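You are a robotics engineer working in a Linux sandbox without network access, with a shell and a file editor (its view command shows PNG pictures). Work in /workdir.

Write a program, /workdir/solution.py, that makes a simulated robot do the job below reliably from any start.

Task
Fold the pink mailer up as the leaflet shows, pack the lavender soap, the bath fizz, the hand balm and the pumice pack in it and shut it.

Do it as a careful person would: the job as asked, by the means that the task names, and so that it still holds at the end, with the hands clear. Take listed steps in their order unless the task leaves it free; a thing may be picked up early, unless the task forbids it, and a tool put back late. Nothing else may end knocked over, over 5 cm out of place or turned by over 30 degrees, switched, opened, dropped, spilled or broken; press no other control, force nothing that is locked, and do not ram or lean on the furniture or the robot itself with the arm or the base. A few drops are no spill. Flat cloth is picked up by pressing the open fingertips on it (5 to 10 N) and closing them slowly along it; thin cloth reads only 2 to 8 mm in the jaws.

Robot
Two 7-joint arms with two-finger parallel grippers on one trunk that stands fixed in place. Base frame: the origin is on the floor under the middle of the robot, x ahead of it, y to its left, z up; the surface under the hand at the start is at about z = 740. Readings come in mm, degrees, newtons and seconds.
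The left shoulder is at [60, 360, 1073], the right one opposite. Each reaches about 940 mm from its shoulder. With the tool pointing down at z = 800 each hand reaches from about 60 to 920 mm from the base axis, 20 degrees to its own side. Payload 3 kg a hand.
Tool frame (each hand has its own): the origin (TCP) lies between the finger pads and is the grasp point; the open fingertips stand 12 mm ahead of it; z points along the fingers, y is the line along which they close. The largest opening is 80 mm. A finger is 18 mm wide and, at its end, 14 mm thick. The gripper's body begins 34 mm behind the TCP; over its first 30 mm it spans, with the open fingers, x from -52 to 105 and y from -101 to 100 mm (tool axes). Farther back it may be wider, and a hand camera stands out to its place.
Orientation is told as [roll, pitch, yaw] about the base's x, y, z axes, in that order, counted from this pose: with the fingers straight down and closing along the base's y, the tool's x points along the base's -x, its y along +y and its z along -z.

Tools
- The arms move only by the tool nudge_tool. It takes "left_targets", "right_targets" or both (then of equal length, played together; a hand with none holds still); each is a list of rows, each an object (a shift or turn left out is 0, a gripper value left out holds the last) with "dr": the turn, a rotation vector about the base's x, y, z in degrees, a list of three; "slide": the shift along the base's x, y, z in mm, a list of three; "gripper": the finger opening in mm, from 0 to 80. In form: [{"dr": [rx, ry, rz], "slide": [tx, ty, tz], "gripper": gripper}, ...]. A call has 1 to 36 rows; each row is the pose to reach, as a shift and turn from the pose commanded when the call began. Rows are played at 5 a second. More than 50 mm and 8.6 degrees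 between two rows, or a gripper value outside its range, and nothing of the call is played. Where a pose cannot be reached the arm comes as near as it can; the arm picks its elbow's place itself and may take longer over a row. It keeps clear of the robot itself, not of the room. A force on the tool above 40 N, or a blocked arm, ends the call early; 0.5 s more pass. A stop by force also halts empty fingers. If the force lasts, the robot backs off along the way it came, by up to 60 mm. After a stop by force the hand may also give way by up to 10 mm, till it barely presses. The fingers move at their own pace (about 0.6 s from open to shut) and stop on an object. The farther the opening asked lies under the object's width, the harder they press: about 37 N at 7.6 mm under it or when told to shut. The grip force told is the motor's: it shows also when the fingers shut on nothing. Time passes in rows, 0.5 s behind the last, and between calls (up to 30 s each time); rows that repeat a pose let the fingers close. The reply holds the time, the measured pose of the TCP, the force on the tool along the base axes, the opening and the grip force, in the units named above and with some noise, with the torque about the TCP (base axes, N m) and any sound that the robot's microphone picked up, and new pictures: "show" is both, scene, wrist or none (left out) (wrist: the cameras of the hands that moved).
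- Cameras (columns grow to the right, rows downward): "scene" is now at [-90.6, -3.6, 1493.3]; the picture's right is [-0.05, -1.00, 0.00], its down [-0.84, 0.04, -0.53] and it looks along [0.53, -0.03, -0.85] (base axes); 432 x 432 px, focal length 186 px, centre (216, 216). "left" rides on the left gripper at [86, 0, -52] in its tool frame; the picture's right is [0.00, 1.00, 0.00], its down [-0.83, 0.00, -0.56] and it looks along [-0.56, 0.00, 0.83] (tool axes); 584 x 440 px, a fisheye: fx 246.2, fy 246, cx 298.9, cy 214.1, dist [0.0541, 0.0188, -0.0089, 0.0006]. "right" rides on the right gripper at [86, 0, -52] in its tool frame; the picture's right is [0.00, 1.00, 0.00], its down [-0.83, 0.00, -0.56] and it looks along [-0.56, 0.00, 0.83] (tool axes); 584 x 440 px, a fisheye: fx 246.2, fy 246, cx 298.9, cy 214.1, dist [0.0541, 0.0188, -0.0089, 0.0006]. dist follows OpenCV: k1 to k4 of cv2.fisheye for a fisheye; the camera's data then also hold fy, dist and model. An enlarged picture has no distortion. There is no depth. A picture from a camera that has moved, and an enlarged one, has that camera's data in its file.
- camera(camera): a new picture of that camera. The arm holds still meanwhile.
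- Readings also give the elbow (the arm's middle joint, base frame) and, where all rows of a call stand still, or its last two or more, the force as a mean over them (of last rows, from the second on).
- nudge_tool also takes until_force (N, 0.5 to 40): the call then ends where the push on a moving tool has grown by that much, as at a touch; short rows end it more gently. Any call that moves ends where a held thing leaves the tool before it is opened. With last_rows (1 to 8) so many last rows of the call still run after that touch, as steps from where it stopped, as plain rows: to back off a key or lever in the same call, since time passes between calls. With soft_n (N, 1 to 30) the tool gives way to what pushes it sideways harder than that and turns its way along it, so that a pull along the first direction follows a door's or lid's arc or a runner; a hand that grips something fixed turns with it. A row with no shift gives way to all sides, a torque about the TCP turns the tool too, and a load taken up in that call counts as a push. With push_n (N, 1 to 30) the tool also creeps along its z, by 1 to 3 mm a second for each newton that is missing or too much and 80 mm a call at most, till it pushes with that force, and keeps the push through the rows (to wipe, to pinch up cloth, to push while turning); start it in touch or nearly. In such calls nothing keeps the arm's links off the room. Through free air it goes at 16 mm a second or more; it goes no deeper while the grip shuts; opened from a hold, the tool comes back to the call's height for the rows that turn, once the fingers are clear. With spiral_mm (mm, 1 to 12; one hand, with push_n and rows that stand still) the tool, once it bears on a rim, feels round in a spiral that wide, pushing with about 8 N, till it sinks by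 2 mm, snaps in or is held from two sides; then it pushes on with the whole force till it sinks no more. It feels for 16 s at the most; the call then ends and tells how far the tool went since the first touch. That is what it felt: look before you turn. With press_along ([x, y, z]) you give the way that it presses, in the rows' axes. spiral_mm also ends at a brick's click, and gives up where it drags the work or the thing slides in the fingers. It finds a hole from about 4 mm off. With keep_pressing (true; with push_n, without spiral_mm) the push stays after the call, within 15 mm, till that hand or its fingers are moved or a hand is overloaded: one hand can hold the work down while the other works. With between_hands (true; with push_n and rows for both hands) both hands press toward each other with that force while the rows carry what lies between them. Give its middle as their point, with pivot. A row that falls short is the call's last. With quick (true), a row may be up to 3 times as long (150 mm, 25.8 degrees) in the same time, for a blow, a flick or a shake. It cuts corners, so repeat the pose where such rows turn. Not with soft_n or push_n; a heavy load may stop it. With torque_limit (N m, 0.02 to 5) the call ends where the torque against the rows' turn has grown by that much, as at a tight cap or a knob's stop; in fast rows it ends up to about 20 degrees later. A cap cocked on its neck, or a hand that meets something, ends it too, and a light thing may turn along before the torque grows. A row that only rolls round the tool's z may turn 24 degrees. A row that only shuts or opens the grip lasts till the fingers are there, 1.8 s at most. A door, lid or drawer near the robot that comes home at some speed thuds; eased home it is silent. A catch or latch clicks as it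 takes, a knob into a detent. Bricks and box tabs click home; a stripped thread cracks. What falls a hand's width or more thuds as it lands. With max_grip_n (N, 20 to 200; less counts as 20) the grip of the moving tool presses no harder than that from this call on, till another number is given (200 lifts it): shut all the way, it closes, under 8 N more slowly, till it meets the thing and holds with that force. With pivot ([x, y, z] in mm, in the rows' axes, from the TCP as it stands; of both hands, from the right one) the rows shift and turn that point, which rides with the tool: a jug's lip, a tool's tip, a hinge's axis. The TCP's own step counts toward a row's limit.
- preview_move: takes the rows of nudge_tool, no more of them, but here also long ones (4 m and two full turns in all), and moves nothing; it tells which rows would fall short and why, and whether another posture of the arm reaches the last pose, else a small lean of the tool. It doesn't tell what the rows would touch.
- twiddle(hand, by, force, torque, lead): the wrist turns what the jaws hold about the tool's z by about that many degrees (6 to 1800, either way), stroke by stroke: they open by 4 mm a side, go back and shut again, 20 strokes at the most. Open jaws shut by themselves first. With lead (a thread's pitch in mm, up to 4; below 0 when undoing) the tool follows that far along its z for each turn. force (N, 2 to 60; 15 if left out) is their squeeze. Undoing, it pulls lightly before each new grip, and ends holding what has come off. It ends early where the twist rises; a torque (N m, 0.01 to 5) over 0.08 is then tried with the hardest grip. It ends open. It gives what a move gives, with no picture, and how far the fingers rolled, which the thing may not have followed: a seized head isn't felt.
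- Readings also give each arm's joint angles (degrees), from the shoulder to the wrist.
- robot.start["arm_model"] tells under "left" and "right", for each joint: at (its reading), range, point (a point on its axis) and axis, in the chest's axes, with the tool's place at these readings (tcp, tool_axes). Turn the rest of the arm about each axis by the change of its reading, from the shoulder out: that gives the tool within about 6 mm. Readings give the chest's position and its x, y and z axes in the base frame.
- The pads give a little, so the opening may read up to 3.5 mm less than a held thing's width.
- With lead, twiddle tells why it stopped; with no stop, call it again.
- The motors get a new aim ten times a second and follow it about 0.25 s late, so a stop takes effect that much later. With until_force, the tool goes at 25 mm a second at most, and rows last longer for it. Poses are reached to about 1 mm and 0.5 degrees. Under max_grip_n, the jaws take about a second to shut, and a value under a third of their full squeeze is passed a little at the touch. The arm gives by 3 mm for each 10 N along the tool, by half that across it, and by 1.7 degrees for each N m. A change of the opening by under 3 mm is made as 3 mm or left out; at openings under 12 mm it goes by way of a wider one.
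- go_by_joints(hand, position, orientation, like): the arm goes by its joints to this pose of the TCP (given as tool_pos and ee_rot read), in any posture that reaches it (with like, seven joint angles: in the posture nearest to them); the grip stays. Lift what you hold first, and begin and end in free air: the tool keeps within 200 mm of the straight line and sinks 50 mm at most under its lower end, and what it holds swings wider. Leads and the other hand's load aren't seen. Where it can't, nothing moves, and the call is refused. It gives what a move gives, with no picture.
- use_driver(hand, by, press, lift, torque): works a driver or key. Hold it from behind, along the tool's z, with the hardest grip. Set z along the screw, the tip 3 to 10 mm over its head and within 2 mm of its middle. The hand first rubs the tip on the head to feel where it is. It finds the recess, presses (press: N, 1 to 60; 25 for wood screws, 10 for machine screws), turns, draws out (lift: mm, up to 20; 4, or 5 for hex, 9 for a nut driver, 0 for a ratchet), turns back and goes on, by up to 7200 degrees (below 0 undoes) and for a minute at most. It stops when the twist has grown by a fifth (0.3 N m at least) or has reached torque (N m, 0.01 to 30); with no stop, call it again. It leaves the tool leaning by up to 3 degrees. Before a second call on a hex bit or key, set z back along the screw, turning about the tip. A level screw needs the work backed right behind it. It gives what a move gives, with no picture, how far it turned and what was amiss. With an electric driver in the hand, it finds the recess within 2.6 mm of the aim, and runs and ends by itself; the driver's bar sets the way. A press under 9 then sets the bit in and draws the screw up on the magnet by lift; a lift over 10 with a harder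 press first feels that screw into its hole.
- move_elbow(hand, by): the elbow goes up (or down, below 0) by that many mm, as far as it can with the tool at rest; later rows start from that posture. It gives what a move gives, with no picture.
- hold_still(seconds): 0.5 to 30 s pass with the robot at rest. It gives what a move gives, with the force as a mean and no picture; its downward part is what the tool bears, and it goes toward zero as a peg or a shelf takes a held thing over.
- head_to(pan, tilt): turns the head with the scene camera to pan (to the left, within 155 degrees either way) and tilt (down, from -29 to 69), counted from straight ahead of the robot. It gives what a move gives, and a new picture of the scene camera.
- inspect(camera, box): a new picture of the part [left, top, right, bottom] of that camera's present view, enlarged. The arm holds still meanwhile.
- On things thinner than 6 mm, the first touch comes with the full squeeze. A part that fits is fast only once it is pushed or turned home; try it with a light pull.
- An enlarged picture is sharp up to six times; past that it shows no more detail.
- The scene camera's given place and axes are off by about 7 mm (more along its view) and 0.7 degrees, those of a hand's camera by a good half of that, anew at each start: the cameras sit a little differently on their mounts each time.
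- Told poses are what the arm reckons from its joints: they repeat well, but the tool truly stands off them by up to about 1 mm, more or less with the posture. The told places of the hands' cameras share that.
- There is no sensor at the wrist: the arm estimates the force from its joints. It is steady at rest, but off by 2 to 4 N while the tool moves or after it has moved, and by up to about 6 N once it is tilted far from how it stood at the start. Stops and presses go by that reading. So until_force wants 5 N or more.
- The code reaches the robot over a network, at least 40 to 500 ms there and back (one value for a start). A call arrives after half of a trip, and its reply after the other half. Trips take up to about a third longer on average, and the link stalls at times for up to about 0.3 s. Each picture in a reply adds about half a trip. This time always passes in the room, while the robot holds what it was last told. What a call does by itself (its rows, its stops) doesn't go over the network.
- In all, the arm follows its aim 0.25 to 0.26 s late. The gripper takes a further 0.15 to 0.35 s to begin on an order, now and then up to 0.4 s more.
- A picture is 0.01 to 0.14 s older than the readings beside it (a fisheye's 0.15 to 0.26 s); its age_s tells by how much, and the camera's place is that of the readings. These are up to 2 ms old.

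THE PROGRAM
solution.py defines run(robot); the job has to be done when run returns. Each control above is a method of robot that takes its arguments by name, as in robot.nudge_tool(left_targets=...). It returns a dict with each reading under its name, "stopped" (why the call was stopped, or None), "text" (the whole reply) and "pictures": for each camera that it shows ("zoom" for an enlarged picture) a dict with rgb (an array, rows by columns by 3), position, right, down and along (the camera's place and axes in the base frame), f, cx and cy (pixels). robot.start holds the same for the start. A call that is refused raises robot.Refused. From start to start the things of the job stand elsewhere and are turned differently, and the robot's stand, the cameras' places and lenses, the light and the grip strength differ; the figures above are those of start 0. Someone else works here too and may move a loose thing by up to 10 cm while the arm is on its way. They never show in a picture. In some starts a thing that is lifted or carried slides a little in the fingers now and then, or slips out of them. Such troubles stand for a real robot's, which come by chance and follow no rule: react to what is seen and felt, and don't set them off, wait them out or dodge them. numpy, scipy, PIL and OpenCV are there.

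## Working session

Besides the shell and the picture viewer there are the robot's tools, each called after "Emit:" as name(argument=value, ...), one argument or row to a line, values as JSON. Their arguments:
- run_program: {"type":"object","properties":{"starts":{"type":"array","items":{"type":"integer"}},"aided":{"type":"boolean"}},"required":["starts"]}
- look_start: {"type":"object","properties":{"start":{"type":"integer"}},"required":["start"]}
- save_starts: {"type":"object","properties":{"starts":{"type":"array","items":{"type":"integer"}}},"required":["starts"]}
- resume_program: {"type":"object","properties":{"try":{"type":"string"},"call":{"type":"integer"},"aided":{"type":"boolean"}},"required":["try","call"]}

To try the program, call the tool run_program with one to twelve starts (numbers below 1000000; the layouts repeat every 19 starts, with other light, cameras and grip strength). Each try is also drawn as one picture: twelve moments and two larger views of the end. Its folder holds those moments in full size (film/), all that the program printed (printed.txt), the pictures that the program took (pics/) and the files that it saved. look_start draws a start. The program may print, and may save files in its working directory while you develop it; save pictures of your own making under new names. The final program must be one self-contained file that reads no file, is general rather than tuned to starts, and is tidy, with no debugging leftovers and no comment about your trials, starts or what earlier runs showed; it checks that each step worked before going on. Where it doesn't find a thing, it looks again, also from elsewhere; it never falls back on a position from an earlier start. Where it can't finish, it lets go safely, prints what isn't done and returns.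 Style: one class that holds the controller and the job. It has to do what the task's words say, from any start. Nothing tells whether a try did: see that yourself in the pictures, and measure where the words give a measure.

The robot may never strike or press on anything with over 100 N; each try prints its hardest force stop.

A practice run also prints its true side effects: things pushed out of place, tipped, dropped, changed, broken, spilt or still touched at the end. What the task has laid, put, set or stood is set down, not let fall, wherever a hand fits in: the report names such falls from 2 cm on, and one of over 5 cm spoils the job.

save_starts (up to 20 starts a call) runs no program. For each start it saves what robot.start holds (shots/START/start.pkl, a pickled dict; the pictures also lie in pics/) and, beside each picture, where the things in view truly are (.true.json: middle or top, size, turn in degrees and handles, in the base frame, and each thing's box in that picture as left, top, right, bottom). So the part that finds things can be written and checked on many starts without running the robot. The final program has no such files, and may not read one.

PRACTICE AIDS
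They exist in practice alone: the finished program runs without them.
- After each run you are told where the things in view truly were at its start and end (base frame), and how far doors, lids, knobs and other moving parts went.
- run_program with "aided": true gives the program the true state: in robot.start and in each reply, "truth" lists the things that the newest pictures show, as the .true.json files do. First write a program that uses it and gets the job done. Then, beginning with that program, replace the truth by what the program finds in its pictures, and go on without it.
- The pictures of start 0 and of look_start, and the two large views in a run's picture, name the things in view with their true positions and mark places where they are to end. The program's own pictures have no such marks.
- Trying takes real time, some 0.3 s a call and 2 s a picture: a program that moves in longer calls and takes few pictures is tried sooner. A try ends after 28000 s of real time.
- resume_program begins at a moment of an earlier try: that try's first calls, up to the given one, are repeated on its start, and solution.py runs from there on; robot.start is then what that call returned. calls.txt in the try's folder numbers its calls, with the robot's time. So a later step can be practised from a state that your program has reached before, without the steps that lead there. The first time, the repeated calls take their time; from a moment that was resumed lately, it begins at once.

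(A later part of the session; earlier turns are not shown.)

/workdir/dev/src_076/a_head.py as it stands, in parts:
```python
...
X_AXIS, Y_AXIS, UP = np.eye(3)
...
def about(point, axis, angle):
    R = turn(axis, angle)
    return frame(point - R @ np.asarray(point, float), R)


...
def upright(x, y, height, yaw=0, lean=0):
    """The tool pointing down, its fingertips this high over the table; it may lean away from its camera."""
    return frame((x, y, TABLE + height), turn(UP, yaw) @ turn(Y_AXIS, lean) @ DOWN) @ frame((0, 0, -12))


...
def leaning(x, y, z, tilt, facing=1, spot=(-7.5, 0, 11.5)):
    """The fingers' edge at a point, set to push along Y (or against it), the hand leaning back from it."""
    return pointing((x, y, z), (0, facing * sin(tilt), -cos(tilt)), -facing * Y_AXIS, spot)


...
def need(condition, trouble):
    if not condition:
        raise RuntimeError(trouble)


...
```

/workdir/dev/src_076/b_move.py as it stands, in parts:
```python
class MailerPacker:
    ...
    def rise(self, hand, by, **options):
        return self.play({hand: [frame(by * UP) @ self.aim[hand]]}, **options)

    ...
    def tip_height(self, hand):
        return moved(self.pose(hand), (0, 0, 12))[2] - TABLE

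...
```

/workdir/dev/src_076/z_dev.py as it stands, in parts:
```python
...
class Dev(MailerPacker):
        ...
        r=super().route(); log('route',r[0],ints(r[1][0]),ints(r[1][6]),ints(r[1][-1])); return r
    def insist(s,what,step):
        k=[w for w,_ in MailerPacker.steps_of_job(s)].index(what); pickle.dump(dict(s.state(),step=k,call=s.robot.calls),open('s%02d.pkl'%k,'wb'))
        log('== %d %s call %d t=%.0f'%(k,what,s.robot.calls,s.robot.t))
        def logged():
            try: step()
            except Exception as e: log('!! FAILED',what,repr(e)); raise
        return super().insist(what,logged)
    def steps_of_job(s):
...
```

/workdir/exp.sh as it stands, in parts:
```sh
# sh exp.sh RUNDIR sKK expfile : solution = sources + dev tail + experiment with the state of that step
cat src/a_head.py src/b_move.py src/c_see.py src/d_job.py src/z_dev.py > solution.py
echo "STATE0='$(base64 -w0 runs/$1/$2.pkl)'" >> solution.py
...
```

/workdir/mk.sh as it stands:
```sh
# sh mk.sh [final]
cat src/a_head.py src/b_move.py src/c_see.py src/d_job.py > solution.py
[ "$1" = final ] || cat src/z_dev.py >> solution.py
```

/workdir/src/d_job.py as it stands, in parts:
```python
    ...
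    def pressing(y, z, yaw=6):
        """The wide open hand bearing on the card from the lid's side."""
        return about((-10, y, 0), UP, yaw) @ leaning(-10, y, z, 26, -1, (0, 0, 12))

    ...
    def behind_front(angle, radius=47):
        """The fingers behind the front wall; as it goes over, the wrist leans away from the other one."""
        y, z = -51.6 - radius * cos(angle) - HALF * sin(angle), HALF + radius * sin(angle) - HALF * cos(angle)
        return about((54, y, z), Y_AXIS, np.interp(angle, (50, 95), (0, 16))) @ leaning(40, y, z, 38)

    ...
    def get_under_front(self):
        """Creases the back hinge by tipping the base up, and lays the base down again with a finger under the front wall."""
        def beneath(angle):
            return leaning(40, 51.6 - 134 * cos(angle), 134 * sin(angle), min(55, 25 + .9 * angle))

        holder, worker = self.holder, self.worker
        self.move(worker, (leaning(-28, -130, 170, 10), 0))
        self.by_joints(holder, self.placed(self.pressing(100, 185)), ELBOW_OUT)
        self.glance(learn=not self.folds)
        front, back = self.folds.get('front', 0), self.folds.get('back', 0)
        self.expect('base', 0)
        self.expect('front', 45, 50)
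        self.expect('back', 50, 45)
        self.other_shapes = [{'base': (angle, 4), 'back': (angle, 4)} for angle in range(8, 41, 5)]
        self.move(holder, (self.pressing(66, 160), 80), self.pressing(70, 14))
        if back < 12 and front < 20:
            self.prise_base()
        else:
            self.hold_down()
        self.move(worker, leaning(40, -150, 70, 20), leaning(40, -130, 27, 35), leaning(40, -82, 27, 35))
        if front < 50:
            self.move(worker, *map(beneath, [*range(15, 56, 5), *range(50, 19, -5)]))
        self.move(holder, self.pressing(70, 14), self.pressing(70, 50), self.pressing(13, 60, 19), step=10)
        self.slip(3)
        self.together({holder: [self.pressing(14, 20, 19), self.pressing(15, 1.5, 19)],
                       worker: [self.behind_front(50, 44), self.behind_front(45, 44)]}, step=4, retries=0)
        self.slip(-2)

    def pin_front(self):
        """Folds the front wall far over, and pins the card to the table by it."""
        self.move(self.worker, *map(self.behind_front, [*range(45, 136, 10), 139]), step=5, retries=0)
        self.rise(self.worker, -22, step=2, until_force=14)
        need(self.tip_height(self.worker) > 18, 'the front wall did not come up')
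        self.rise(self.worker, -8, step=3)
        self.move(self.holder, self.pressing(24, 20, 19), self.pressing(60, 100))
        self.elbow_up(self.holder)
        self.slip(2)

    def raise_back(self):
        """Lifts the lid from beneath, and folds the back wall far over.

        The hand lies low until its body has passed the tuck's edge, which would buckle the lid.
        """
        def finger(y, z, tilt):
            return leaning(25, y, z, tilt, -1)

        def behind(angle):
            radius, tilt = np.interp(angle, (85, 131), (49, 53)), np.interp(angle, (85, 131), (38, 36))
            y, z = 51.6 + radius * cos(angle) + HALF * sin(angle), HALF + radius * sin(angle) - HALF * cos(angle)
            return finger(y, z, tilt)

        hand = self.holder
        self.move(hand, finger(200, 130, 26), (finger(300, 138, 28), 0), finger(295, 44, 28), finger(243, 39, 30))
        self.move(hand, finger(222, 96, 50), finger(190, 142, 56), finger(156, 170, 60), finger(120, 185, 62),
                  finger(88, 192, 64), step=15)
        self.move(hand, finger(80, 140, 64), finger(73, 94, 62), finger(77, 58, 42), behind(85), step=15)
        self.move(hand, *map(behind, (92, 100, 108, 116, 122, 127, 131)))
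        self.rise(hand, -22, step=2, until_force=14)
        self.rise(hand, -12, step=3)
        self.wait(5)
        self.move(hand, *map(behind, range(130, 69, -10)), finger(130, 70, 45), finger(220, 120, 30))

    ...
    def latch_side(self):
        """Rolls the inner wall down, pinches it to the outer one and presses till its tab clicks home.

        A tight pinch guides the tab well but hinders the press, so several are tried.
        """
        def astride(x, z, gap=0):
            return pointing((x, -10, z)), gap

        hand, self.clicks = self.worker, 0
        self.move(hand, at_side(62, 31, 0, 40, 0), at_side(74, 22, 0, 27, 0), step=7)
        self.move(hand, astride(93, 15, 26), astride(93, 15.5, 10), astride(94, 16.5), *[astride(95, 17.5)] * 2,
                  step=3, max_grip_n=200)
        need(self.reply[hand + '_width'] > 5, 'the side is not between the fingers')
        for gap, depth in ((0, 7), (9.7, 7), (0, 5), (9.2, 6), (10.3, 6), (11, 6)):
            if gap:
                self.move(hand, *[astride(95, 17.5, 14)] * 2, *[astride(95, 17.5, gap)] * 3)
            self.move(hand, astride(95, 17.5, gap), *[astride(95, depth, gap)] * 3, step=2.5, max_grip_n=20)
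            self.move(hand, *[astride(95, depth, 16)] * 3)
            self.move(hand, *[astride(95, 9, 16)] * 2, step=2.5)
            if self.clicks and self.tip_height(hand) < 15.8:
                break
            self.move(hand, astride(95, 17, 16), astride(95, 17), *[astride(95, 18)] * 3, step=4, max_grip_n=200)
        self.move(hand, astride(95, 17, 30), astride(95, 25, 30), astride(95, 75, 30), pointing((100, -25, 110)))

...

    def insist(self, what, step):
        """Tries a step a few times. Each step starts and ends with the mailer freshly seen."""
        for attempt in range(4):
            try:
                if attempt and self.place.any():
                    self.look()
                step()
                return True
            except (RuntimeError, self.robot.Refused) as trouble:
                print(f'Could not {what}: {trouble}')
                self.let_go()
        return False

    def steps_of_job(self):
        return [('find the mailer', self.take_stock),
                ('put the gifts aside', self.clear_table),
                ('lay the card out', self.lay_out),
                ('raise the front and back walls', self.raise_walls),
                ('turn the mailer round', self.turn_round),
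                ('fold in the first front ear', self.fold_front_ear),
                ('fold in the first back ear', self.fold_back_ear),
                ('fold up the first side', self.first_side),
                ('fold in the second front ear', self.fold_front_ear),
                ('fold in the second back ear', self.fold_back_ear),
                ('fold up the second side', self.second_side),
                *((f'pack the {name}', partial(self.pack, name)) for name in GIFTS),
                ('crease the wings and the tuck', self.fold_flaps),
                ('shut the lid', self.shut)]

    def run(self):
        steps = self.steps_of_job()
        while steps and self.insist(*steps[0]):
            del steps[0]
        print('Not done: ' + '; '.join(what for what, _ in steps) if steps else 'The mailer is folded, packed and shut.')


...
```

```bash
cd /workdir; python3 - <<'E'
p='src/d_job.py'; s=open(p).read()
def rep(a,b,n=1):
    global s
    assert s.count(a)==n,(a,s.count(a)); s=s.replace(a,b)
rep("about((54, y, z), Y_AXIS, np.interp(angle, (50, 95), (0, 16))) @ leaning(40, y, z, 38)","about((48, y, z), Y_AXIS, np.interp(angle, (50, 95), (0, 16))) @ leaning(34, y, z, 38)")
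rep("return leaning(40, 51.6 - 134","return leaning(34, 51.6 - 134")
rep("leaning(40, -150, 70, 20), leaning(40, -130, 27, 35), leaning(40, -82, 27, 35))","leaning(34, -150, 70, 20), leaning(34, -130, 27, 35), leaning(34, -82, 27, 35))")
rep("self.pressing(13, 60, 19)","self.pressing(2, 60, 0)")
rep("[self.pressing(14, 20, 19), self.pressing(15, 1.5, 19)]","[self.pressing(3, 20, 0), self.pressing(4, -.3, 0)]")
rep("self.pressing(24, 20, 19)","self.pressing(14, 20, 0)")
rep("return leaning(25, y, z, tilt, -1)","return leaning(32, y, z, tilt, -1)")
rep('''        self.rise(self.worker, -22, step=2, until_force=14)
        need(self.tip_height(self.worker) > 18, 'the front wall did not come up')
        self.rise(self.worker, -8, step=3)
''','''        self.crease(self.worker, 'front', 26)
''')
rep('''        self.rise(hand, -22, step=2, until_force=14)
        self.rise(hand, -12, step=3)
''','''        self.crease(hand, 'back', 26)
''')
rep('''    def pin_front(self):''','''    def crease(self, hand, wall, least):
        """Feels for a wall that is folded far over, and presses it down hard, so that it will spring back to upright."""
        self.rise(hand, least - 4 - self.tip_height(hand), step=2, until_force=14)
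        need(self.tip_height(hand) > least, f'the {wall} wall is not under the fingers')
        self.rise(hand, -12, step=3)

    def pin_front(self):''')
rep('''        hand, self.clicks = self.worker, 0
''','''        hand, self.clicks, seated = self.worker, 0, 15.1
''')
rep('''            if self.clicks and self.tip_height(hand) < 15.8:
                break
''','''            if self.clicks and self.tip_height(hand) < seated:
                break
            seated += .6 * bool(self.clicks)
''')
rep("((0, 7), (9.7, 7), (0, 5), (9.2, 6), (10.3, 6), (11, 6))","((0, 7), (0, 5), (9.7, 6), (0, 6), (10.5, 6), (0, 5))")
rep('''    def insist(self, what, step):''','''    def insist(self, what, step, tries=5):''')
rep("for attempt in range(4):","for attempt in range(tries):")
rep("('put the gifts aside', self.clear_table),","('put the gifts aside', self.clear_table, 14),")
rep("partial(self.pack, name)) for name","partial(self.pack, name), 10) for name")
rep("'; '.join(what for what, _ in steps)","'; '.join(step[0] for step in steps)")
open(p,'w').write(s)
p='src/z_dev.py'; s=open(p).read()
rep("def insist(s,what,step):","def insist(s,what,step,*a):")
rep("[w for w,_ in MailerPacker.steps_of_job(s)]","[w[0] for w in MailerPacker.steps_of_job(s)]")
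rep("super().insist(what,logged)","super().insist(what,logged,*a)")
open(p,'w').write(s)
E
grep -h -E "raise_back:(1004|1005)" runs/077_*/log.txt | cut -c9-120 | head -20; grep -h -E "pin_front:977" runs/077_*/log.txt | cut -c9-120 | head -20
```

```text
 raise_back:1004 R[27 24 35.1] F[0 6 7] w0.0 box[1 -5 0 1] ba=130 fr=142 li=-12 fe-=-14 TOUCH
 raise_back:1005 R[27 23 30.1] F[-0 3 21] w0.0 box[1 -5 0 1] ba=136 fr=142 li=-22 fe-=-12 
 raise_back:1004 R[27 27 36.8] F[-1 8 7] w0.0 box[3 7 0 5] ba=137 fr=136 li=-11 fe-=-3 be-=-5 be+=-5 TOUCH
 raise_back:1005 R[27 24 33.0] F[-2 5 25] w0.0 box[3 7 0 5] ba=142 fr=136 li=-19 fe-=-3 be-=-10 be+=-10 
 raise_back:1004 R[27 28 35.8] F[1 7 10] w0.0 box[1 7 0 6] ba=137 fr=135 li=-10 fe-=-3 be-=-5 be+=-5 TOUCH
 raise_back:1005 R[28 25 32.4] F[-1 4 26] w0.0 box[1 7 0 6] ba=142 fr=136 li=-19 be-=-10 be+=-10 
 raise_back:1004 L[26 23 16.0] F[2 -1 2] w0.0 box[-4 37 6 11] fr=69 ba=15 
 raise_back:1005 L[26 24 8.2] F[0 1 14] w0.0 box[-4 37 0 11] fr=69 
 raise_back:1004 L[25 24 15.4] F[1 0 1] w0.0 box[0 -1 0 1] fr=143 ba=4 fe+=-14 
 raise_back:1005 L[26 24 8.0] F[-1 1 13] w0.0 box[0 -1 0 1] fr=142 fe+=-15 
 raise_back:1004 L[25 24 15.1] F[1 0 -0] w0.0 box[1 -1 0 1] fr=143 ba=4 fe+=-15 fe-=-15 
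 raise_back:1005 L[25 24 8.0] F[0 2 15] w0.0 box[1 -1 0 1] fr=142 fe+=-15 fe-=-15 
 raise_back:1004 L[25 24 14.7] F[1 -0 1] w0.0 box[1 -0 0 1] fr=143 ba=4 fe+=-16 fe-=-16 
 raise_back:1005 L[26 23 8.0] F[-1 0 14] w0.0 box[1 -0 0 1] fr=142 fe+=-16 fe-=-16 
 raise_back:1004 R[25 23 15.2] F[-2 2 4] w0.0 box[-4 37 6 12] fr=70 ba=13 
 raise_back:1005 R[26 23 8.2] F[-2 -0 13] w0.0 box[-4 36 0 12] fr=71 
 raise_back:1004 R[26 24 14.9] F[2 0 2] w0.0 box[0 -1 0 1] fr=143 ba=4 fe-=-14 
 raise_back:1005 R[26 24 7.7] F[-1 3 15] w0.0 box[0 -1 0 1] fr=142 fe-=-15 
 raise_back:1004 R[26 24 15.0] F[1 2 3] w0.0 box[-0 -2 0 1] fr=144 ba=4 fe-=-18 
 raise_back:1005 R[26 24 7.9] F[1 2 16] w0.0 box[-0 -2 0 1] fr=143 fe-=-19 
 pin_front:977 L[40 -23 34.2] F[0 -3 4] w0.0 q[-41 66 58] box[3 16 0 8] fr=113 ba=15 
 pin_front:977 L[40 -25 33.9] F[-1 -3 4] w0.0 q[11 41 10] box[-0 -0 0 0] fr=136 ba=12 
 pin_front:977 L[39 -23 33.9] F[0 -3 6] w0.0 q[-50 63 58] box[1 10 0 4] fr=125 ba=14 
 pin_front:977 L[40 -22 34.4] F[-2 -2 7] w0.0 q[-45 62 58] box[1 9 0 4] fr=125 ba=14 
 pin_front:977 R[40 -23 34.6] F[-1 -6 5] w0.0 q[-45 65 59] box[2 12 0 6] fr=118 ba=14 
 pin_front:977 R[39 -25 33.4] F[0 -9 3] w0.0 q[19 35 7] box[-0 -0 0 0] fr=136 ba=8 fe+=-3 fe-=-3 
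 pin_front:977 R[39 -23 32.9] F[-3 -7 2] w0.0 q[22 36 5] box[0 0 0 0] fr=138 ba=8 fe+=-6 fe-=-6 
 pin_front:977 R[39 -24 33.3] F[-2 -8 4] w0.0 q[25 36 3] box[0 -0 0 0] fr=137 ba=8 fe+=-6 fe-=-6 
 pin_front:977 L[39 -22 34.5] F[1 -1 4] w0.0 q[-43 59 57] box[2 12 0 6] fr=121 ba=14 
 pin_front:977 L[39 -25 34.2] F[2 -6 1] w0.0 q[22 33 5] box[0 -1 0 1] fr=136 ba=8 fe-=-3 fe+=-3 
 pin_front:977 L[40 -24 33.6] F[-0 -4 1] w0.0 q[27 34 1] box[-0 -0 0 0] fr=137 ba=8 fe-=-6 fe+=-6 
 pin_front:977 L[39 -24 33.2] F[0 -4 -0] w0.0 q[41 35 -12] box[-0 -1 0 1] fr=138 ba=7 fe-=-8 fe+=-8 
 pin_front:977 R[40 -24 33.3] F[-2 -5 3] w0.0 q[-18 41 38] box[4 16 0 9] fr=112 ba=14 
 pin_front:977 R[40 -25 33.8] F[-2 -7 5] w0.0 q[15 37 7] box[1 -0 0 0] fr=136 ba=12 fe+=-3 fe-=-3 
 pin_front:977 L[40 -23 35.1] F[-3 -4 7] w0.0 q[-32 52 51] box[2 9 0 5] fr=124 ba=14 
 pin_front:977 R[39 -22 35.0] F[-1 -2 4] w0.0 q[-47 64 59] box[4 9 0 6] fr=125 ba=13 
 pin_front:977 L[39 -23 35.1] F[-1 -3 4] w0.0 q[-47 64 59] box[2 9 0 4] fr=125 ba=14 
 pin_front:977 R[40 -23 34.7] F[-0 -4 5] w0.0 q[-48 60 58] box[2 8 0 4] fr=125 ba=14 
 pin_front:977 R[39 -22 34.9] F[-2 -1 7] w0.0 q[-36 51 53] box[1 11 0 6] fr=121 ba=14 
 pin_front:977 R[39 -24 34.3] F[-3 -3 5] w0.0 q[21 34 5] box[-2 0 0 1] fr=136 ba=8 
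```

```bash
cd /workdir; sh mk.sh; python3 dev/mock.py | tail -4
```

```text
Could not shut the lid: the lid is not down
Not done: shut the lid
t=709
mock: 398 calls, 709 s
```

Emit:
run_program(
  starts=[38,39,41,42,43,45,47,50,51,52,54,55],
  aided=true,
)

```text
start 38: the program ran to its end; ended at 849 s after 524 calls; force stops 0; side effects: none; picture: runs/078_start38/film.png
truly, at the start (base frame, mm): pink mailer middle [569.0, 51.0, 741.0], turned 107.0 degrees; lavender soap middle [646.0, 360.0, 749.0], turned -19.0 degrees; pink mailer inside top [565.0, 50.0, 743.0], turned 107.0 degrees; bath fizz middle [756.0, 259.0, 749.0], turned -115.0 degrees; hand balm middle [773.0, -296.0, 749.0], turned -80.0 degrees; pumice pack middle [549.0, -321.0, 749.0], turned 126.0 degrees; pink mailer left inner wall middle [626.0, -132.0, 741.0], turned to -0.0 degrees (shut 90.0, open 0.0); pink mailer left wall top middle [616.0, -102.0, 741.0], turned to -0.0 degrees (shut 90.0, open 0.0); pink mailer right wall top middle [521.0, 203.0, 741.0], turned to -0.0 degrees (shut 90.0, open 0.0); pink mailer right outer wall middle [530.0, 173.0, 741.0], turned to -0.0 degrees (shut 90.0, open 0.0); pink mailer right inner wall middle [511.0, 233.0, 741.0], turned to 0.0 degrees (shut 90.0, open 0.0); pink mailer left outer wall middle [607.0, -71.0, 741.0], turned to -0.0 degrees (shut 90.0, open 0.0); pink mailer right back ear middle [458.0, 139.0, 741.0], turned to 0.0 degrees (shut 90.0, open 0.0); pink mailer right front ear middle [609.0, 187.0, 741.0], turned to -0.0 degrees (shut 90.0, open 0.0); pink mailer left front ear middle [679.0, -37.0, 741.0], turned to -0.0 degrees (shut 90.0, open 0.0); pink mailer left back ear middle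 [528.0, -85.0, 741.0], turned to 0.0 degrees (shut 90.0, open 0.0)
truly, at the end (base frame, mm): pink mailer middle [501.0, 7.0, 741.0], turned -89.0 degrees; pink mailer left wall top middle [499.0, 102.0, 800.0], turned to 89.0 degrees (shut 90.0, open 0.0); pink mailer right wall top middle [502.0, -89.0, 800.0], turned to 90.1 degrees (shut 90.0, open 0.0); pink mailer left outer wall middle [499.0, 105.0, 771.0], turned to 89.5 degrees (shut 90.0, open 0.0); pink mailer left inner wall middle [499.0, 98.0, 771.0], turned to 90.3 degrees (shut 90.0, open 0.0); pink mailer left lid wing middle [500.0, 91.0, 776.0], turned to 97.2 degrees (shut 90.0, open 0.0); pink mailer right outer wall middle [502.0, -92.0, 771.0], turned to 89.5 degrees (shut 90.0, open 0.0); pink mailer right inner wall middle [502.0, -85.0, 771.0], turned to 89.1 degrees (shut 90.0, open 0.0); pink mailer right lid wing middle [503.0, -75.0, 777.0], turned to 103.3 degrees (shut 90.0, open 0.0); pink mailer lid middle [501.0, 7.0, 797.0], turned to 91.5 degrees (shut 90.0, open 0.0); pink mailer front wall middle [449.0, 6.0, 770.0], turned to 89.2 degrees (shut 90.0, open 0.0); pink mailer tuck flap middle [452.0, 6.0, 769.0], turned to 88.0 degrees (shut 90.0, open 0.0); pink mailer back wall middle [552.0, 8.0, 771.0], turned to 91.2 degrees (shut 90.0, open 0.0)
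truly, parts that move: pink mailer left inner wall turns from 90 (shut) to 0 (open) degrees: -0 at the start, -0 to 111.6 on the way, 90.3 at the end; pink mailer left wall top turns from 90 (shut) to 0 (open) degrees: -0 at the start, -0 to 96.6 on the way, 89 at the end; pink mailer right wall top turns from 90 (shut) to 0 (open) degrees: -0 at the start, -0 to 99.1 on the way, 90.1 at the end; pink mailer right outer wall turns from 90 (shut) to 0 (open) degrees: -0 at the start, -0 to 90.4 on the way, 89.5 at the end; pink mailer right inner wall turns from 90 (shut) to 0 (open) degrees: 0 at the start, 0 to 109.6 on the way, 89.1 at the end; pink mailer left outer wall turns from 90 (shut) to 0 (open) degrees: -0 at the start, -0 to 90.4 on the way, 89.5 at the end; pink mailer right back ear turns from 90 (shut) to 0 (open) degrees: 0 at the start, -10.6 to 146.5 on the way, 89.4 at the end; pink mailer right front ear turns from 90 (shut) to 0 (open) degrees: -0 at the start, -12.4 to 163.7 on the way, 89.4 at the end
Could not put the gifts aside: the pumice pack is not between the fingers
Could not put the gifts aside: stopped in row 1 (left hand): the held thing left the tool; the commanded pose is now the measured one
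Could not put the gifts aside: stopped in row 8 (left hand): the held thing left the tool; the commanded pose is now the measured one
Could not fold up the first side: the side has sprung open
Could not fold up the first side: the side has sprung open
Could not fold up the first side: the side has sprung open
The mailer is folded, packed and shut.
t=848

start 39: the program ran to its end; ended at 588 s after 299 calls; force stops 0; side effects: none; picture: runs/078_start39/film.png
truly, at the start (base frame, mm): pink mailer middle [458.0, -13.0, 741.0], turned -99.0 degrees; lavender soap middle [377.0, 383.0, 749.0], turned 70.0 degrees; pink mailer inside top [462.0, -14.0, 743.0], turned -99.0 degrees; bath fizz middle [613.0, 409.0, 749.0], turned -116.0 degrees; hand balm middle [554.0, -239.0, 749.0], turned 6.0 degrees; pumice pack middle [454.0, -289.0, 749.0], turned 140.0 degrees; pink mailer left inner wall middle [488.0, 176.0, 741.0], turned to -0.0 degrees (shut 90.0, open 0.0); pink mailer left wall top middle [483.0, 145.0, 741.0], turned to -0.0 degrees (shut 90.0, open 0.0); pink mailer left outer wall middle [478.0, 113.0, 741.0], turned to -0.0 degrees (shut 90.0, open 0.0); pink mailer right inner wall middle [428.0, -202.0, 741.0], turned to -0.0 degrees (shut 90.0, open 0.0); pink mailer right back ear middle [518.0, -142.0, 741.0], turned to 0.0 degrees (shut 90.0, open 0.0); pink mailer right wall top middle [433.0, -171.0, 741.0], turned to -0.0 degrees (shut 90.0, open 0.0); pink mailer left front ear middle [399.0, 115.0, 741.0], turned to -0.0 degrees (shut 90.0, open 0.0); pink mailer right outer wall middle [438.0, -139.0, 741.0], turned to -0.0 degrees (shut 90.0, open 0.0); pink mailer right lid wing middle [599.0, -145.0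, 741.0], turned to 0.0 degrees (shut 90.0, open 0.0); pink mailer left back ear middle [555.0, 90.0, 741.0], turned to 0.0 degrees (shut 90.0, open 0.0)
truly, at the end (base frame, mm): pink mailer middle [466.0, 6.0, 741.0], turned -89.0 degrees; pink mailer left wall top middle [465.0, 101.0, 800.0], turned to 90.1 degrees (shut 90.0, open 0.0); pink mailer right wall top middle [468.0, -89.0, 800.0], turned to 90.3 degrees (shut 90.0, open 0.0); pink mailer left outer wall middle [464.0, 105.0, 771.0], turned to 89.5 degrees (shut 90.0, open 0.0); pink mailer left inner wall middle [465.0, 98.0, 771.0], turned to 89.2 degrees (shut 90.0, open 0.0); pink mailer left lid wing middle [466.0, 90.0, 776.0], turned to 98.1 degrees (shut 90.0, open 0.0); pink mailer right outer wall middle [468.0, -92.0, 771.0], turned to 89.5 degrees (shut 90.0, open 0.0); pink mailer right inner wall middle [468.0, -85.0, 771.0], turned to 89.0 degrees (shut 90.0, open 0.0); pink mailer right lid wing middle [469.0, -76.0, 777.0], turned to 103.3 degrees (shut 90.0, open 0.0); pink mailer lid middle [467.0, 6.0, 797.0], turned to 91.4 degrees (shut 90.0, open 0.0); pink mailer front wall middle [415.0, 5.0, 770.0], turned to 89.2 degrees (shut 90.0, open 0.0); pink mailer tuck flap middle [418.0, 5.0, 769.0], turned to 88.1 degrees (shut 90.0, open 0.0); pink mailer back wall middle [517.0, 7.0, 771.0], turned to 91.2 degrees (shut 90.0, open 0.0)
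truly, parts that move: pink mailer left inner wall turns from 90 (shut) to 0 (open) degrees: -0 at the start, -0 to 109.9 on the way, 89.2 at the end; pink mailer left wall top turns from 90 (shut) to 0 (open) degrees: -0 at the start, -0 to 99.2 on the way, 90.1 at the end; pink mailer left outer wall turns from 90 (shut) to 0 (open) degrees: -0 at the start, -0 to 90.5 on the way, 89.5 at the end; pink mailer right inner wall turns from 90 (shut) to 0 (open) degrees: -0 at the start, -0 to 110.3 on the way, 89 at the end; pink mailer right back ear turns from 90 (shut) to 0 (open) degrees: 0 at the start, -10.6 to 145.7 on the way, 89.5 at the end; pink mailer right wall top turns from 90 (shut) to 0 (open) degrees: -0 at the start, -0 to 99.2 on the way, 90.3 at the end; pink mailer left front ear turns from 90 (shut) to 0 (open) degrees: -0 at the start, -34.5 to 165.3 on the way, 89.4 at the end; pink mailer right outer wall turns from 90 (shut) to 0 (open) degrees: -0 at the start, -0 to 90.5 on the way, 89.5 at the end
The mailer is folded, packed and shut.
t=586

start 41: the program ran to its end; ended at 526 s after 320 calls; force stops 0; side effects: none; picture: runs/078_start41/film.png
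truly, at the start (base frame, mm): pink mailer middle [475.0, -19.0, 741.0], turned -60.0 degrees; lavender soap middle [646.0, 329.0, 749.0], turned 72.0 degrees; pink mailer inside top [479.0, -17.0, 743.0], turned -60.0 degrees; bath fizz middle [508.0, 276.0, 749.0], turned 3.0 degrees; hand balm middle [451.0, -504.0, 749.0], turned 120.0 degrees; pumice pack middle [798.0, -176.0, 749.0], turned -60.0 degrees; pink mailer left back ear middle [486.0, 122.0, 741.0], turned to 0.0 degrees (shut 90.0, open 0.0); pink mailer left lid wing middle [561.0, 154.0, 741.0], turned to 0.0 degrees (shut 90.0, open 0.0); pink mailer left outer wall middle [412.0, 92.0, 741.0], turned to -0.0 degrees (shut 90.0, open 0.0); pink mailer left wall top middle [396.0, 120.0, 741.0], turned to -0.0 degrees (shut 90.0, open 0.0); pink mailer left inner wall middle [381.0, 147.0, 741.0], turned to -0.0 degrees (shut 90.0, open 0.0); pink mailer back wall middle [546.0, 21.0, 741.0], turned to -0.0 degrees (shut 90.0, open 0.0); pink mailer lid middle [614.0, 60.0, 741.0], turned to -0.0 degrees (shut 90.0, open 0.0); pink mailer right inner wall middle [570.0, -185.0, 741.0], turned to -0.0 degrees (shut 90.0, open 0.0); pink mailer right wall top middle [555.0, -158.0, 741.0], turned to -0.0 degrees (shut 90.0, open 0.0); pink mailer left front ear middle [349.0, 44.0, 741.0], turned to -0.0 degrees (shut 90.0, open 0.0)
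truly, at the end (base frame, mm): pink mailer middle [472.0, -1.0, 741.0], turned -91.0 degrees; pink mailer right wall top middle [471.0, -97.0, 799.0], turned to 90.5 degrees (shut 90.0, open 0.0); pink mailer left wall top middle [474.0, 94.0, 800.0], turned to 90.2 degrees (shut 90.0, open 0.0); pink mailer right outer wall middle [471.0, -100.0, 771.0], turned to 89.5 degrees (shut 90.0, open 0.0); pink mailer left outer wall middle [474.0, 97.0, 771.0], turned to 89.5 degrees (shut 90.0, open 0.0); pink mailer right inner wall middle [471.0, -93.0, 771.0], turned to 88.8 degrees (shut 90.0, open 0.0); pink mailer left inner wall middle [474.0, 90.0, 771.0], turned to 89.1 degrees (shut 90.0, open 0.0); pink mailer right lid wing middle [472.0, -84.0, 777.0], turned to 103.3 degrees (shut 90.0, open 0.0); pink mailer left lid wing middle [475.0, 83.0, 776.0], turned to 98.4 degrees (shut 90.0, open 0.0); pink mailer lid middle [473.0, -1.0, 797.0], turned to 91.5 degrees (shut 90.0, open 0.0); pink mailer front wall middle [421.0, -1.0, 770.0], turned to 89.2 degrees (shut 90.0, open 0.0); pink mailer tuck flap middle [424.0, -1.0, 769.0], turned to 88.1 degrees (shut 90.0, open 0.0); pink mailer back wall middle [523.0, -2.0, 771.0], turned to 91.2 degrees (shut 90.0, open 0.0)
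truly, parts that move: pink mailer left back ear turns from 90 (shut) to 0 (open) degrees: 0 at the start, -7.7 to 146.8 on the way, 89.5 at the end; pink mailer left lid wing turns from 90 (shut) to 0 (open) degrees: 0 at the start, -1.2 to 172 on the way, 98.4 at the end; pink mailer left outer wall turns from 90 (shut) to 0 (open) degrees: -0 at the start, -0 to 90.4 on the way, 89.5 at the end; pink mailer left wall top turns from 90 (shut) to 0 (open) degrees: -0 at the start, -0 to 99.1 on the way, 90.2 at the end; pink mailer left inner wall turns from 90 (shut) to 0 (open) degrees: -0 at the start, -0 to 110.5 on the way, 89.1 at the end; pink mailer back wall turns from 90 (shut) to 0 (open) degrees: -0 at the start, -0 to 139.9 on the way, 91.2 at the end; pink mailer lid turns from 90 (shut) to 0 (open) degrees: -0 at the start, -23.9 to 91.5 on the way, 91.5 at the end; pink mailer right inner wall turns from 90 (shut) to 0 (open) degrees: -0 at the start, -0 to 106.4 on the way, 88.8 at the end
Could not pack the lavender soap: the fingers met something
The mailer is folded, packed and shut.
t=526

start 42: the program ran to its end; ended at 604 s after 311 calls; force stops 0; side effects: none; picture: runs/078_start42/film.png
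truly, at the start (base frame, mm): pink mailer middle [485.0, 14.0, 741.0], turned -156.0 degrees; lavender soap middle [299.0, 138.0, 749.0], turned -132.0 degrees; pink mailer inside top [487.0, 10.0, 743.0], turned -156.0 degrees; bath fizz middle [472.0, 236.0, 749.0], turned 18.0 degrees; hand balm middle [330.0, -294.0, 749.0], turned 99.0 degrees; pumice pack middle [457.0, -311.0, 749.0], turned -98.0 degrees; pink mailer right lid wing middle [450.0, -176.0, 741.0], turned to 0.0 degrees (shut 90.0, open 0.0); pink mailer tuck flap middle [579.0, -201.0, 741.0], turned to -0.0 degrees (shut 90.0, open 0.0); pink mailer lid middle [549.0, -132.0, 741.0], turned to -0.0 degrees (shut 90.0, open 0.0); pink mailer right back ear middle [409.0, -105.0, 741.0], turned to 0.0 degrees (shut 90.0, open 0.0); pink mailer back wall middle [517.0, -60.0, 741.0], turned to -0.0 degrees (shut 90.0, open 0.0); pink mailer left lid wing middle [648.0, -89.0, 741.0], turned to 0.0 degrees (shut 90.0, open 0.0); pink mailer left front ear middle [561.0, 133.0, 741.0], turned to -0.0 degrees (shut 90.0, open 0.0); pink mailer front wall middle [453.0, 88.0, 741.0], turned to 0.0 degrees (shut 90.0, open 0.0); pink mailer right outer wall middle [368.0, -37.0, 741.0], turned to -0.0 degrees (shut 90.0, open 0.0); pink mailer left outer wall middle [602.0, 65.0, 741.0], turned to -0.0 degrees (shut 90.0, open 0.0)
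truly, at the end (base frame, mm): pink mailer middle [473.0, 6.0, 741.0], turned -89.0 degrees; pink mailer left wall top middle [472.0, 102.0, 800.0], turned to 90.2 degrees (shut 90.0, open 0.0); pink mailer right wall top middle [475.0, -89.0, 799.0], turned to 90.7 degrees (shut 90.0, open 0.0); pink mailer left outer wall middle [472.0, 105.0, 771.0], turned to 89.5 degrees (shut 90.0, open 0.0); pink mailer left inner wall middle [472.0, 98.0, 771.0], turned to 89.1 degrees (shut 90.0, open 0.0); pink mailer left lid wing middle [473.0, 90.0, 776.0], turned to 98.2 degrees (shut 90.0, open 0.0); pink mailer right outer wall middle [475.0, -92.0, 771.0], turned to 89.5 degrees (shut 90.0, open 0.0); pink mailer right inner wall middle [474.0, -85.0, 771.0], turned to 88.5 degrees (shut 90.0, open 0.0); pink mailer right lid wing middle [475.0, -76.0, 777.0], turned to 103.3 degrees (shut 90.0, open 0.0); pink mailer lid middle [474.0, 6.0, 797.0], turned to 91.5 degrees (shut 90.0, open 0.0); pink mailer front wall middle [421.0, 6.0, 770.0], turned to 89.3 degrees (shut 90.0, open 0.0); pink mailer tuck flap middle [424.0, 6.0, 769.0], turned to 88.1 degrees (shut 90.0, open 0.0); pink mailer back wall middle [524.0, 7.0, 771.0], turned to 91.2 degrees (shut 90.0, open 0.0)
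truly, parts that move: pink mailer right lid wing turns from 90 (shut) to 0 (open) degrees: 0 at the start, -0.8 to 172 on the way, 103.3 at the end; pink mailer tuck flap turns from 90 (shut) to 0 (open) degrees: -0 at the start, -0 to 114.6 on the way, 88.1 at the end; pink mailer lid turns from 90 (shut) to 0 (open) degrees: -0 at the start, -25.2 to 91.5 on the way, 91.5 at the end; pink mailer right back ear turns from 90 (shut) to 0 (open) degrees: 0 at the start, -8.5 to 145.1 on the way, 89.5 at the end; pink mailer back wall turns from 90 (shut) to 0 (open) degrees: -0 at the start, -0 to 140.2 on the way, 91.2 at the end; pink mailer left lid wing turns from 90 (shut) to 0 (open) degrees: 0 at the start, -0.4 to 170.1 on the way, 98.2 at the end; pink mailer left front ear turns from 90 (shut) to 0 (open) degrees: -0 at the start, -19.2 to 166.3 on the way, 89.4 at the end; pink mailer front wall turns from 90 (shut) to 0 (open) degrees: 0 at the start, -0.1 to 145 on the way, 89.3 at the end
The mailer is folded, packed and shut.
t=602

start 43: the program ran to its end; ended at 579 s after 310 calls; force stops 0; side effects: none; picture: runs/078_start43/film.png
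truly, at the start (base frame, mm): pink mailer middle [631.0, 36.0, 741.0], turned 66.0 degrees; lavender soap middle [552.0, 272.0, 749.0], turned -159.0 degrees; pink mailer inside top [627.0, 38.0, 743.0], turned 66.0 degrees; bath fizz middle [445.0, 353.0, 749.0], turned -60.0 degrees; hand balm middle [511.0, -295.0, 749.0], turned 135.0 degrees; pumice pack middle [424.0, -102.0, 749.0], turned 116.0 degrees; pink mailer right back ear middle [607.0, 176.0, 741.0], turned to 0.0 degrees (shut 90.0, open 0.0); pink mailer right inner wall middle [710.0, 210.0, 741.0], turned to -0.0 degrees (shut 90.0, open 0.0); pink mailer right lid wing middle [530.0, 200.0, 741.0], turned to 0.0 degrees (shut 90.0, open 0.0); pink mailer right wall top middle [697.0, 182.0, 741.0], turned to -0.0 degrees (shut 90.0, open 0.0); pink mailer left inner wall middle [552.0, -138.0, 741.0], turned to -0.0 degrees (shut 90.0, open 0.0); pink mailer left front ear middle [655.0, -104.0, 741.0], turned to -0.0 degrees (shut 90.0, open 0.0); pink mailer right outer wall middle [684.0, 152.0, 741.0], turned to -0.0 degrees (shut 90.0, open 0.0); pink mailer left wall top middle [565.0, -110.0, 741.0], turned to -0.0 degrees (shut 90.0, open 0.0); pink mailer left outer wall middle [579.0, -80.0, 741.0], turned to -0.0 degrees (shut 90.0, open 0.0); pink mailer right front ear middle [751.0, 110.0, 741.0], turned to -0.0 degrees (shut 90.0, open 0.0)
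truly, at the end (base frame, mm): pink mailer middle [463.0, 6.0, 741.0], turned -89.0 degrees; pink mailer left wall top middle [461.0, 101.0, 800.0], turned to 90.3 degrees (shut 90.0, open 0.0); pink mailer right wall top middle [464.0, -90.0, 800.0], turned to 89.8 degrees (shut 90.0, open 0.0); pink mailer left outer wall middle [461.0, 104.0, 771.0], turned to 89.5 degrees (shut 90.0, open 0.0); pink mailer left inner wall middle [462.0, 97.0, 771.0], turned to 88.9 degrees (shut 90.0, open 0.0); pink mailer left lid wing middle [463.0, 90.0, 776.0], turned to 98.2 degrees (shut 90.0, open 0.0); pink mailer right outer wall middle [464.0, -93.0, 771.0], turned to 89.5 degrees (shut 90.0, open 0.0); pink mailer right front ear middle [434.0, -90.0, 769.0], turned to 89.4 degrees (shut 90.0, open 0.0); pink mailer right inner wall middle [464.0, -86.0, 771.0], turned to 89.5 degrees (shut 90.0, open 0.0); pink mailer right lid wing middle [465.0, -77.0, 777.0], turned to 103.2 degrees (shut 90.0, open 0.0); pink mailer lid middle [463.0, 6.0, 797.0], turned to 91.5 degrees (shut 90.0, open 0.0); pink mailer front wall middle [411.0, 5.0, 770.0], turned to 89.2 degrees (shut 90.0, open 0.0); pink mailer tuck flap middle [414.0, 5.0, 769.0], turned to 88.1 degrees (shut 90.0, open 0.0); pink mailer back wall middle [514.0, 6.0, 771.0], turned to 91.2 degrees (shut 90.0, open 0.0)
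truly, parts that move: pink mailer right back ear turns from 90 (shut) to 0 (open) degrees: 0 at the start, -6.7 to 151.4 on the way, 89.5 at the end; pink mailer right inner wall turns from 90 (shut) to 0 (open) degrees: -0 at the start, -0 to 108.2 on the way, 89.5 at the end; pink mailer right lid wing turns from 90 (shut) to 0 (open) degrees: 0 at the start, 0 to 172 on the way, 103.2 at the end; pink mailer right wall top turns from 90 (shut) to 0 (open) degrees: -0 at the start, -0 to 98.7 on the way, 89.8 at the end; pink mailer left inner wall turns from 90 (shut) to 0 (open) degrees: -0 at the start, -0 to 109 on the way, 88.9 at the end; pink mailer left front ear turns from 90 (shut) to 0 (open) degrees: -0 at the start, -16.3 to 164.2 on the way, 89.4 at the end; pink mailer right outer wall turns from 90 (shut) to 0 (open) degrees: -0 at the start, -0 to 90.4 on the way, 89.5 at the end; pink mailer left wall top turns from 90 (shut) to 0 (open) degrees: -0 at the start, -0 to 99.1 on the way, 90.3 at the end
The mailer is folded, packed and shut.
t=578

start 45: the program ran to its end; ended at 649 s after 329 calls; force stops 0; side effects: none; picture: runs/078_start45/film.png
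truly, at the start (base frame, mm): pink mailer middle [641.0, 56.0, 741.0], turned 116.0 degrees; lavender soap middle [417.0, 389.0, 749.0], turned 127.0 degrees; pink mailer inside top [637.0, 54.0, 743.0], turned 116.0 degrees; bath fizz middle [515.0, 353.0, 749.0], turned -28.0 degrees; hand balm middle [515.0, -260.0, 749.0], turned 18.0 degrees; pumice pack middle [787.0, -199.0, 749.0], turned -26.0 degrees; pink mailer right inner wall middle [557.0, 228.0, 741.0], turned to -0.0 degrees (shut 90.0, open 0.0); pink mailer right wall top middle [571.0, 200.0, 741.0], turned to -0.0 degrees (shut 90.0, open 0.0); pink mailer right outer wall middle [585.0, 170.0, 741.0], turned to -0.0 degrees (shut 90.0, open 0.0); pink mailer right back ear middle [518.0, 127.0, 741.0], turned to 0.0 degrees (shut 90.0, open 0.0); pink mailer left back ear middle [621.0, -84.0, 741.0], turned to 0.0 degrees (shut 90.0, open 0.0); pink mailer right front ear middle [661.0, 196.0, 741.0], turned to -0.0 degrees (shut 90.0, open 0.0); pink mailer left lid wing middle [544.0, -111.0, 741.0], turned to 0.0 degrees (shut 90.0, open 0.0); pink mailer left inner wall middle [724.0, -116.0, 741.0], turned to -0.0 degrees (shut 90.0, open 0.0); pink mailer left wall top middle [710.0, -88.0, 741.0], turned to -0.0 degrees (shut 90.0, open 0.0); pink mailer right lid wing middle [450.0, 83.0, 741.0], turned to 0.0 degrees (shut 90.0, open 0.0)
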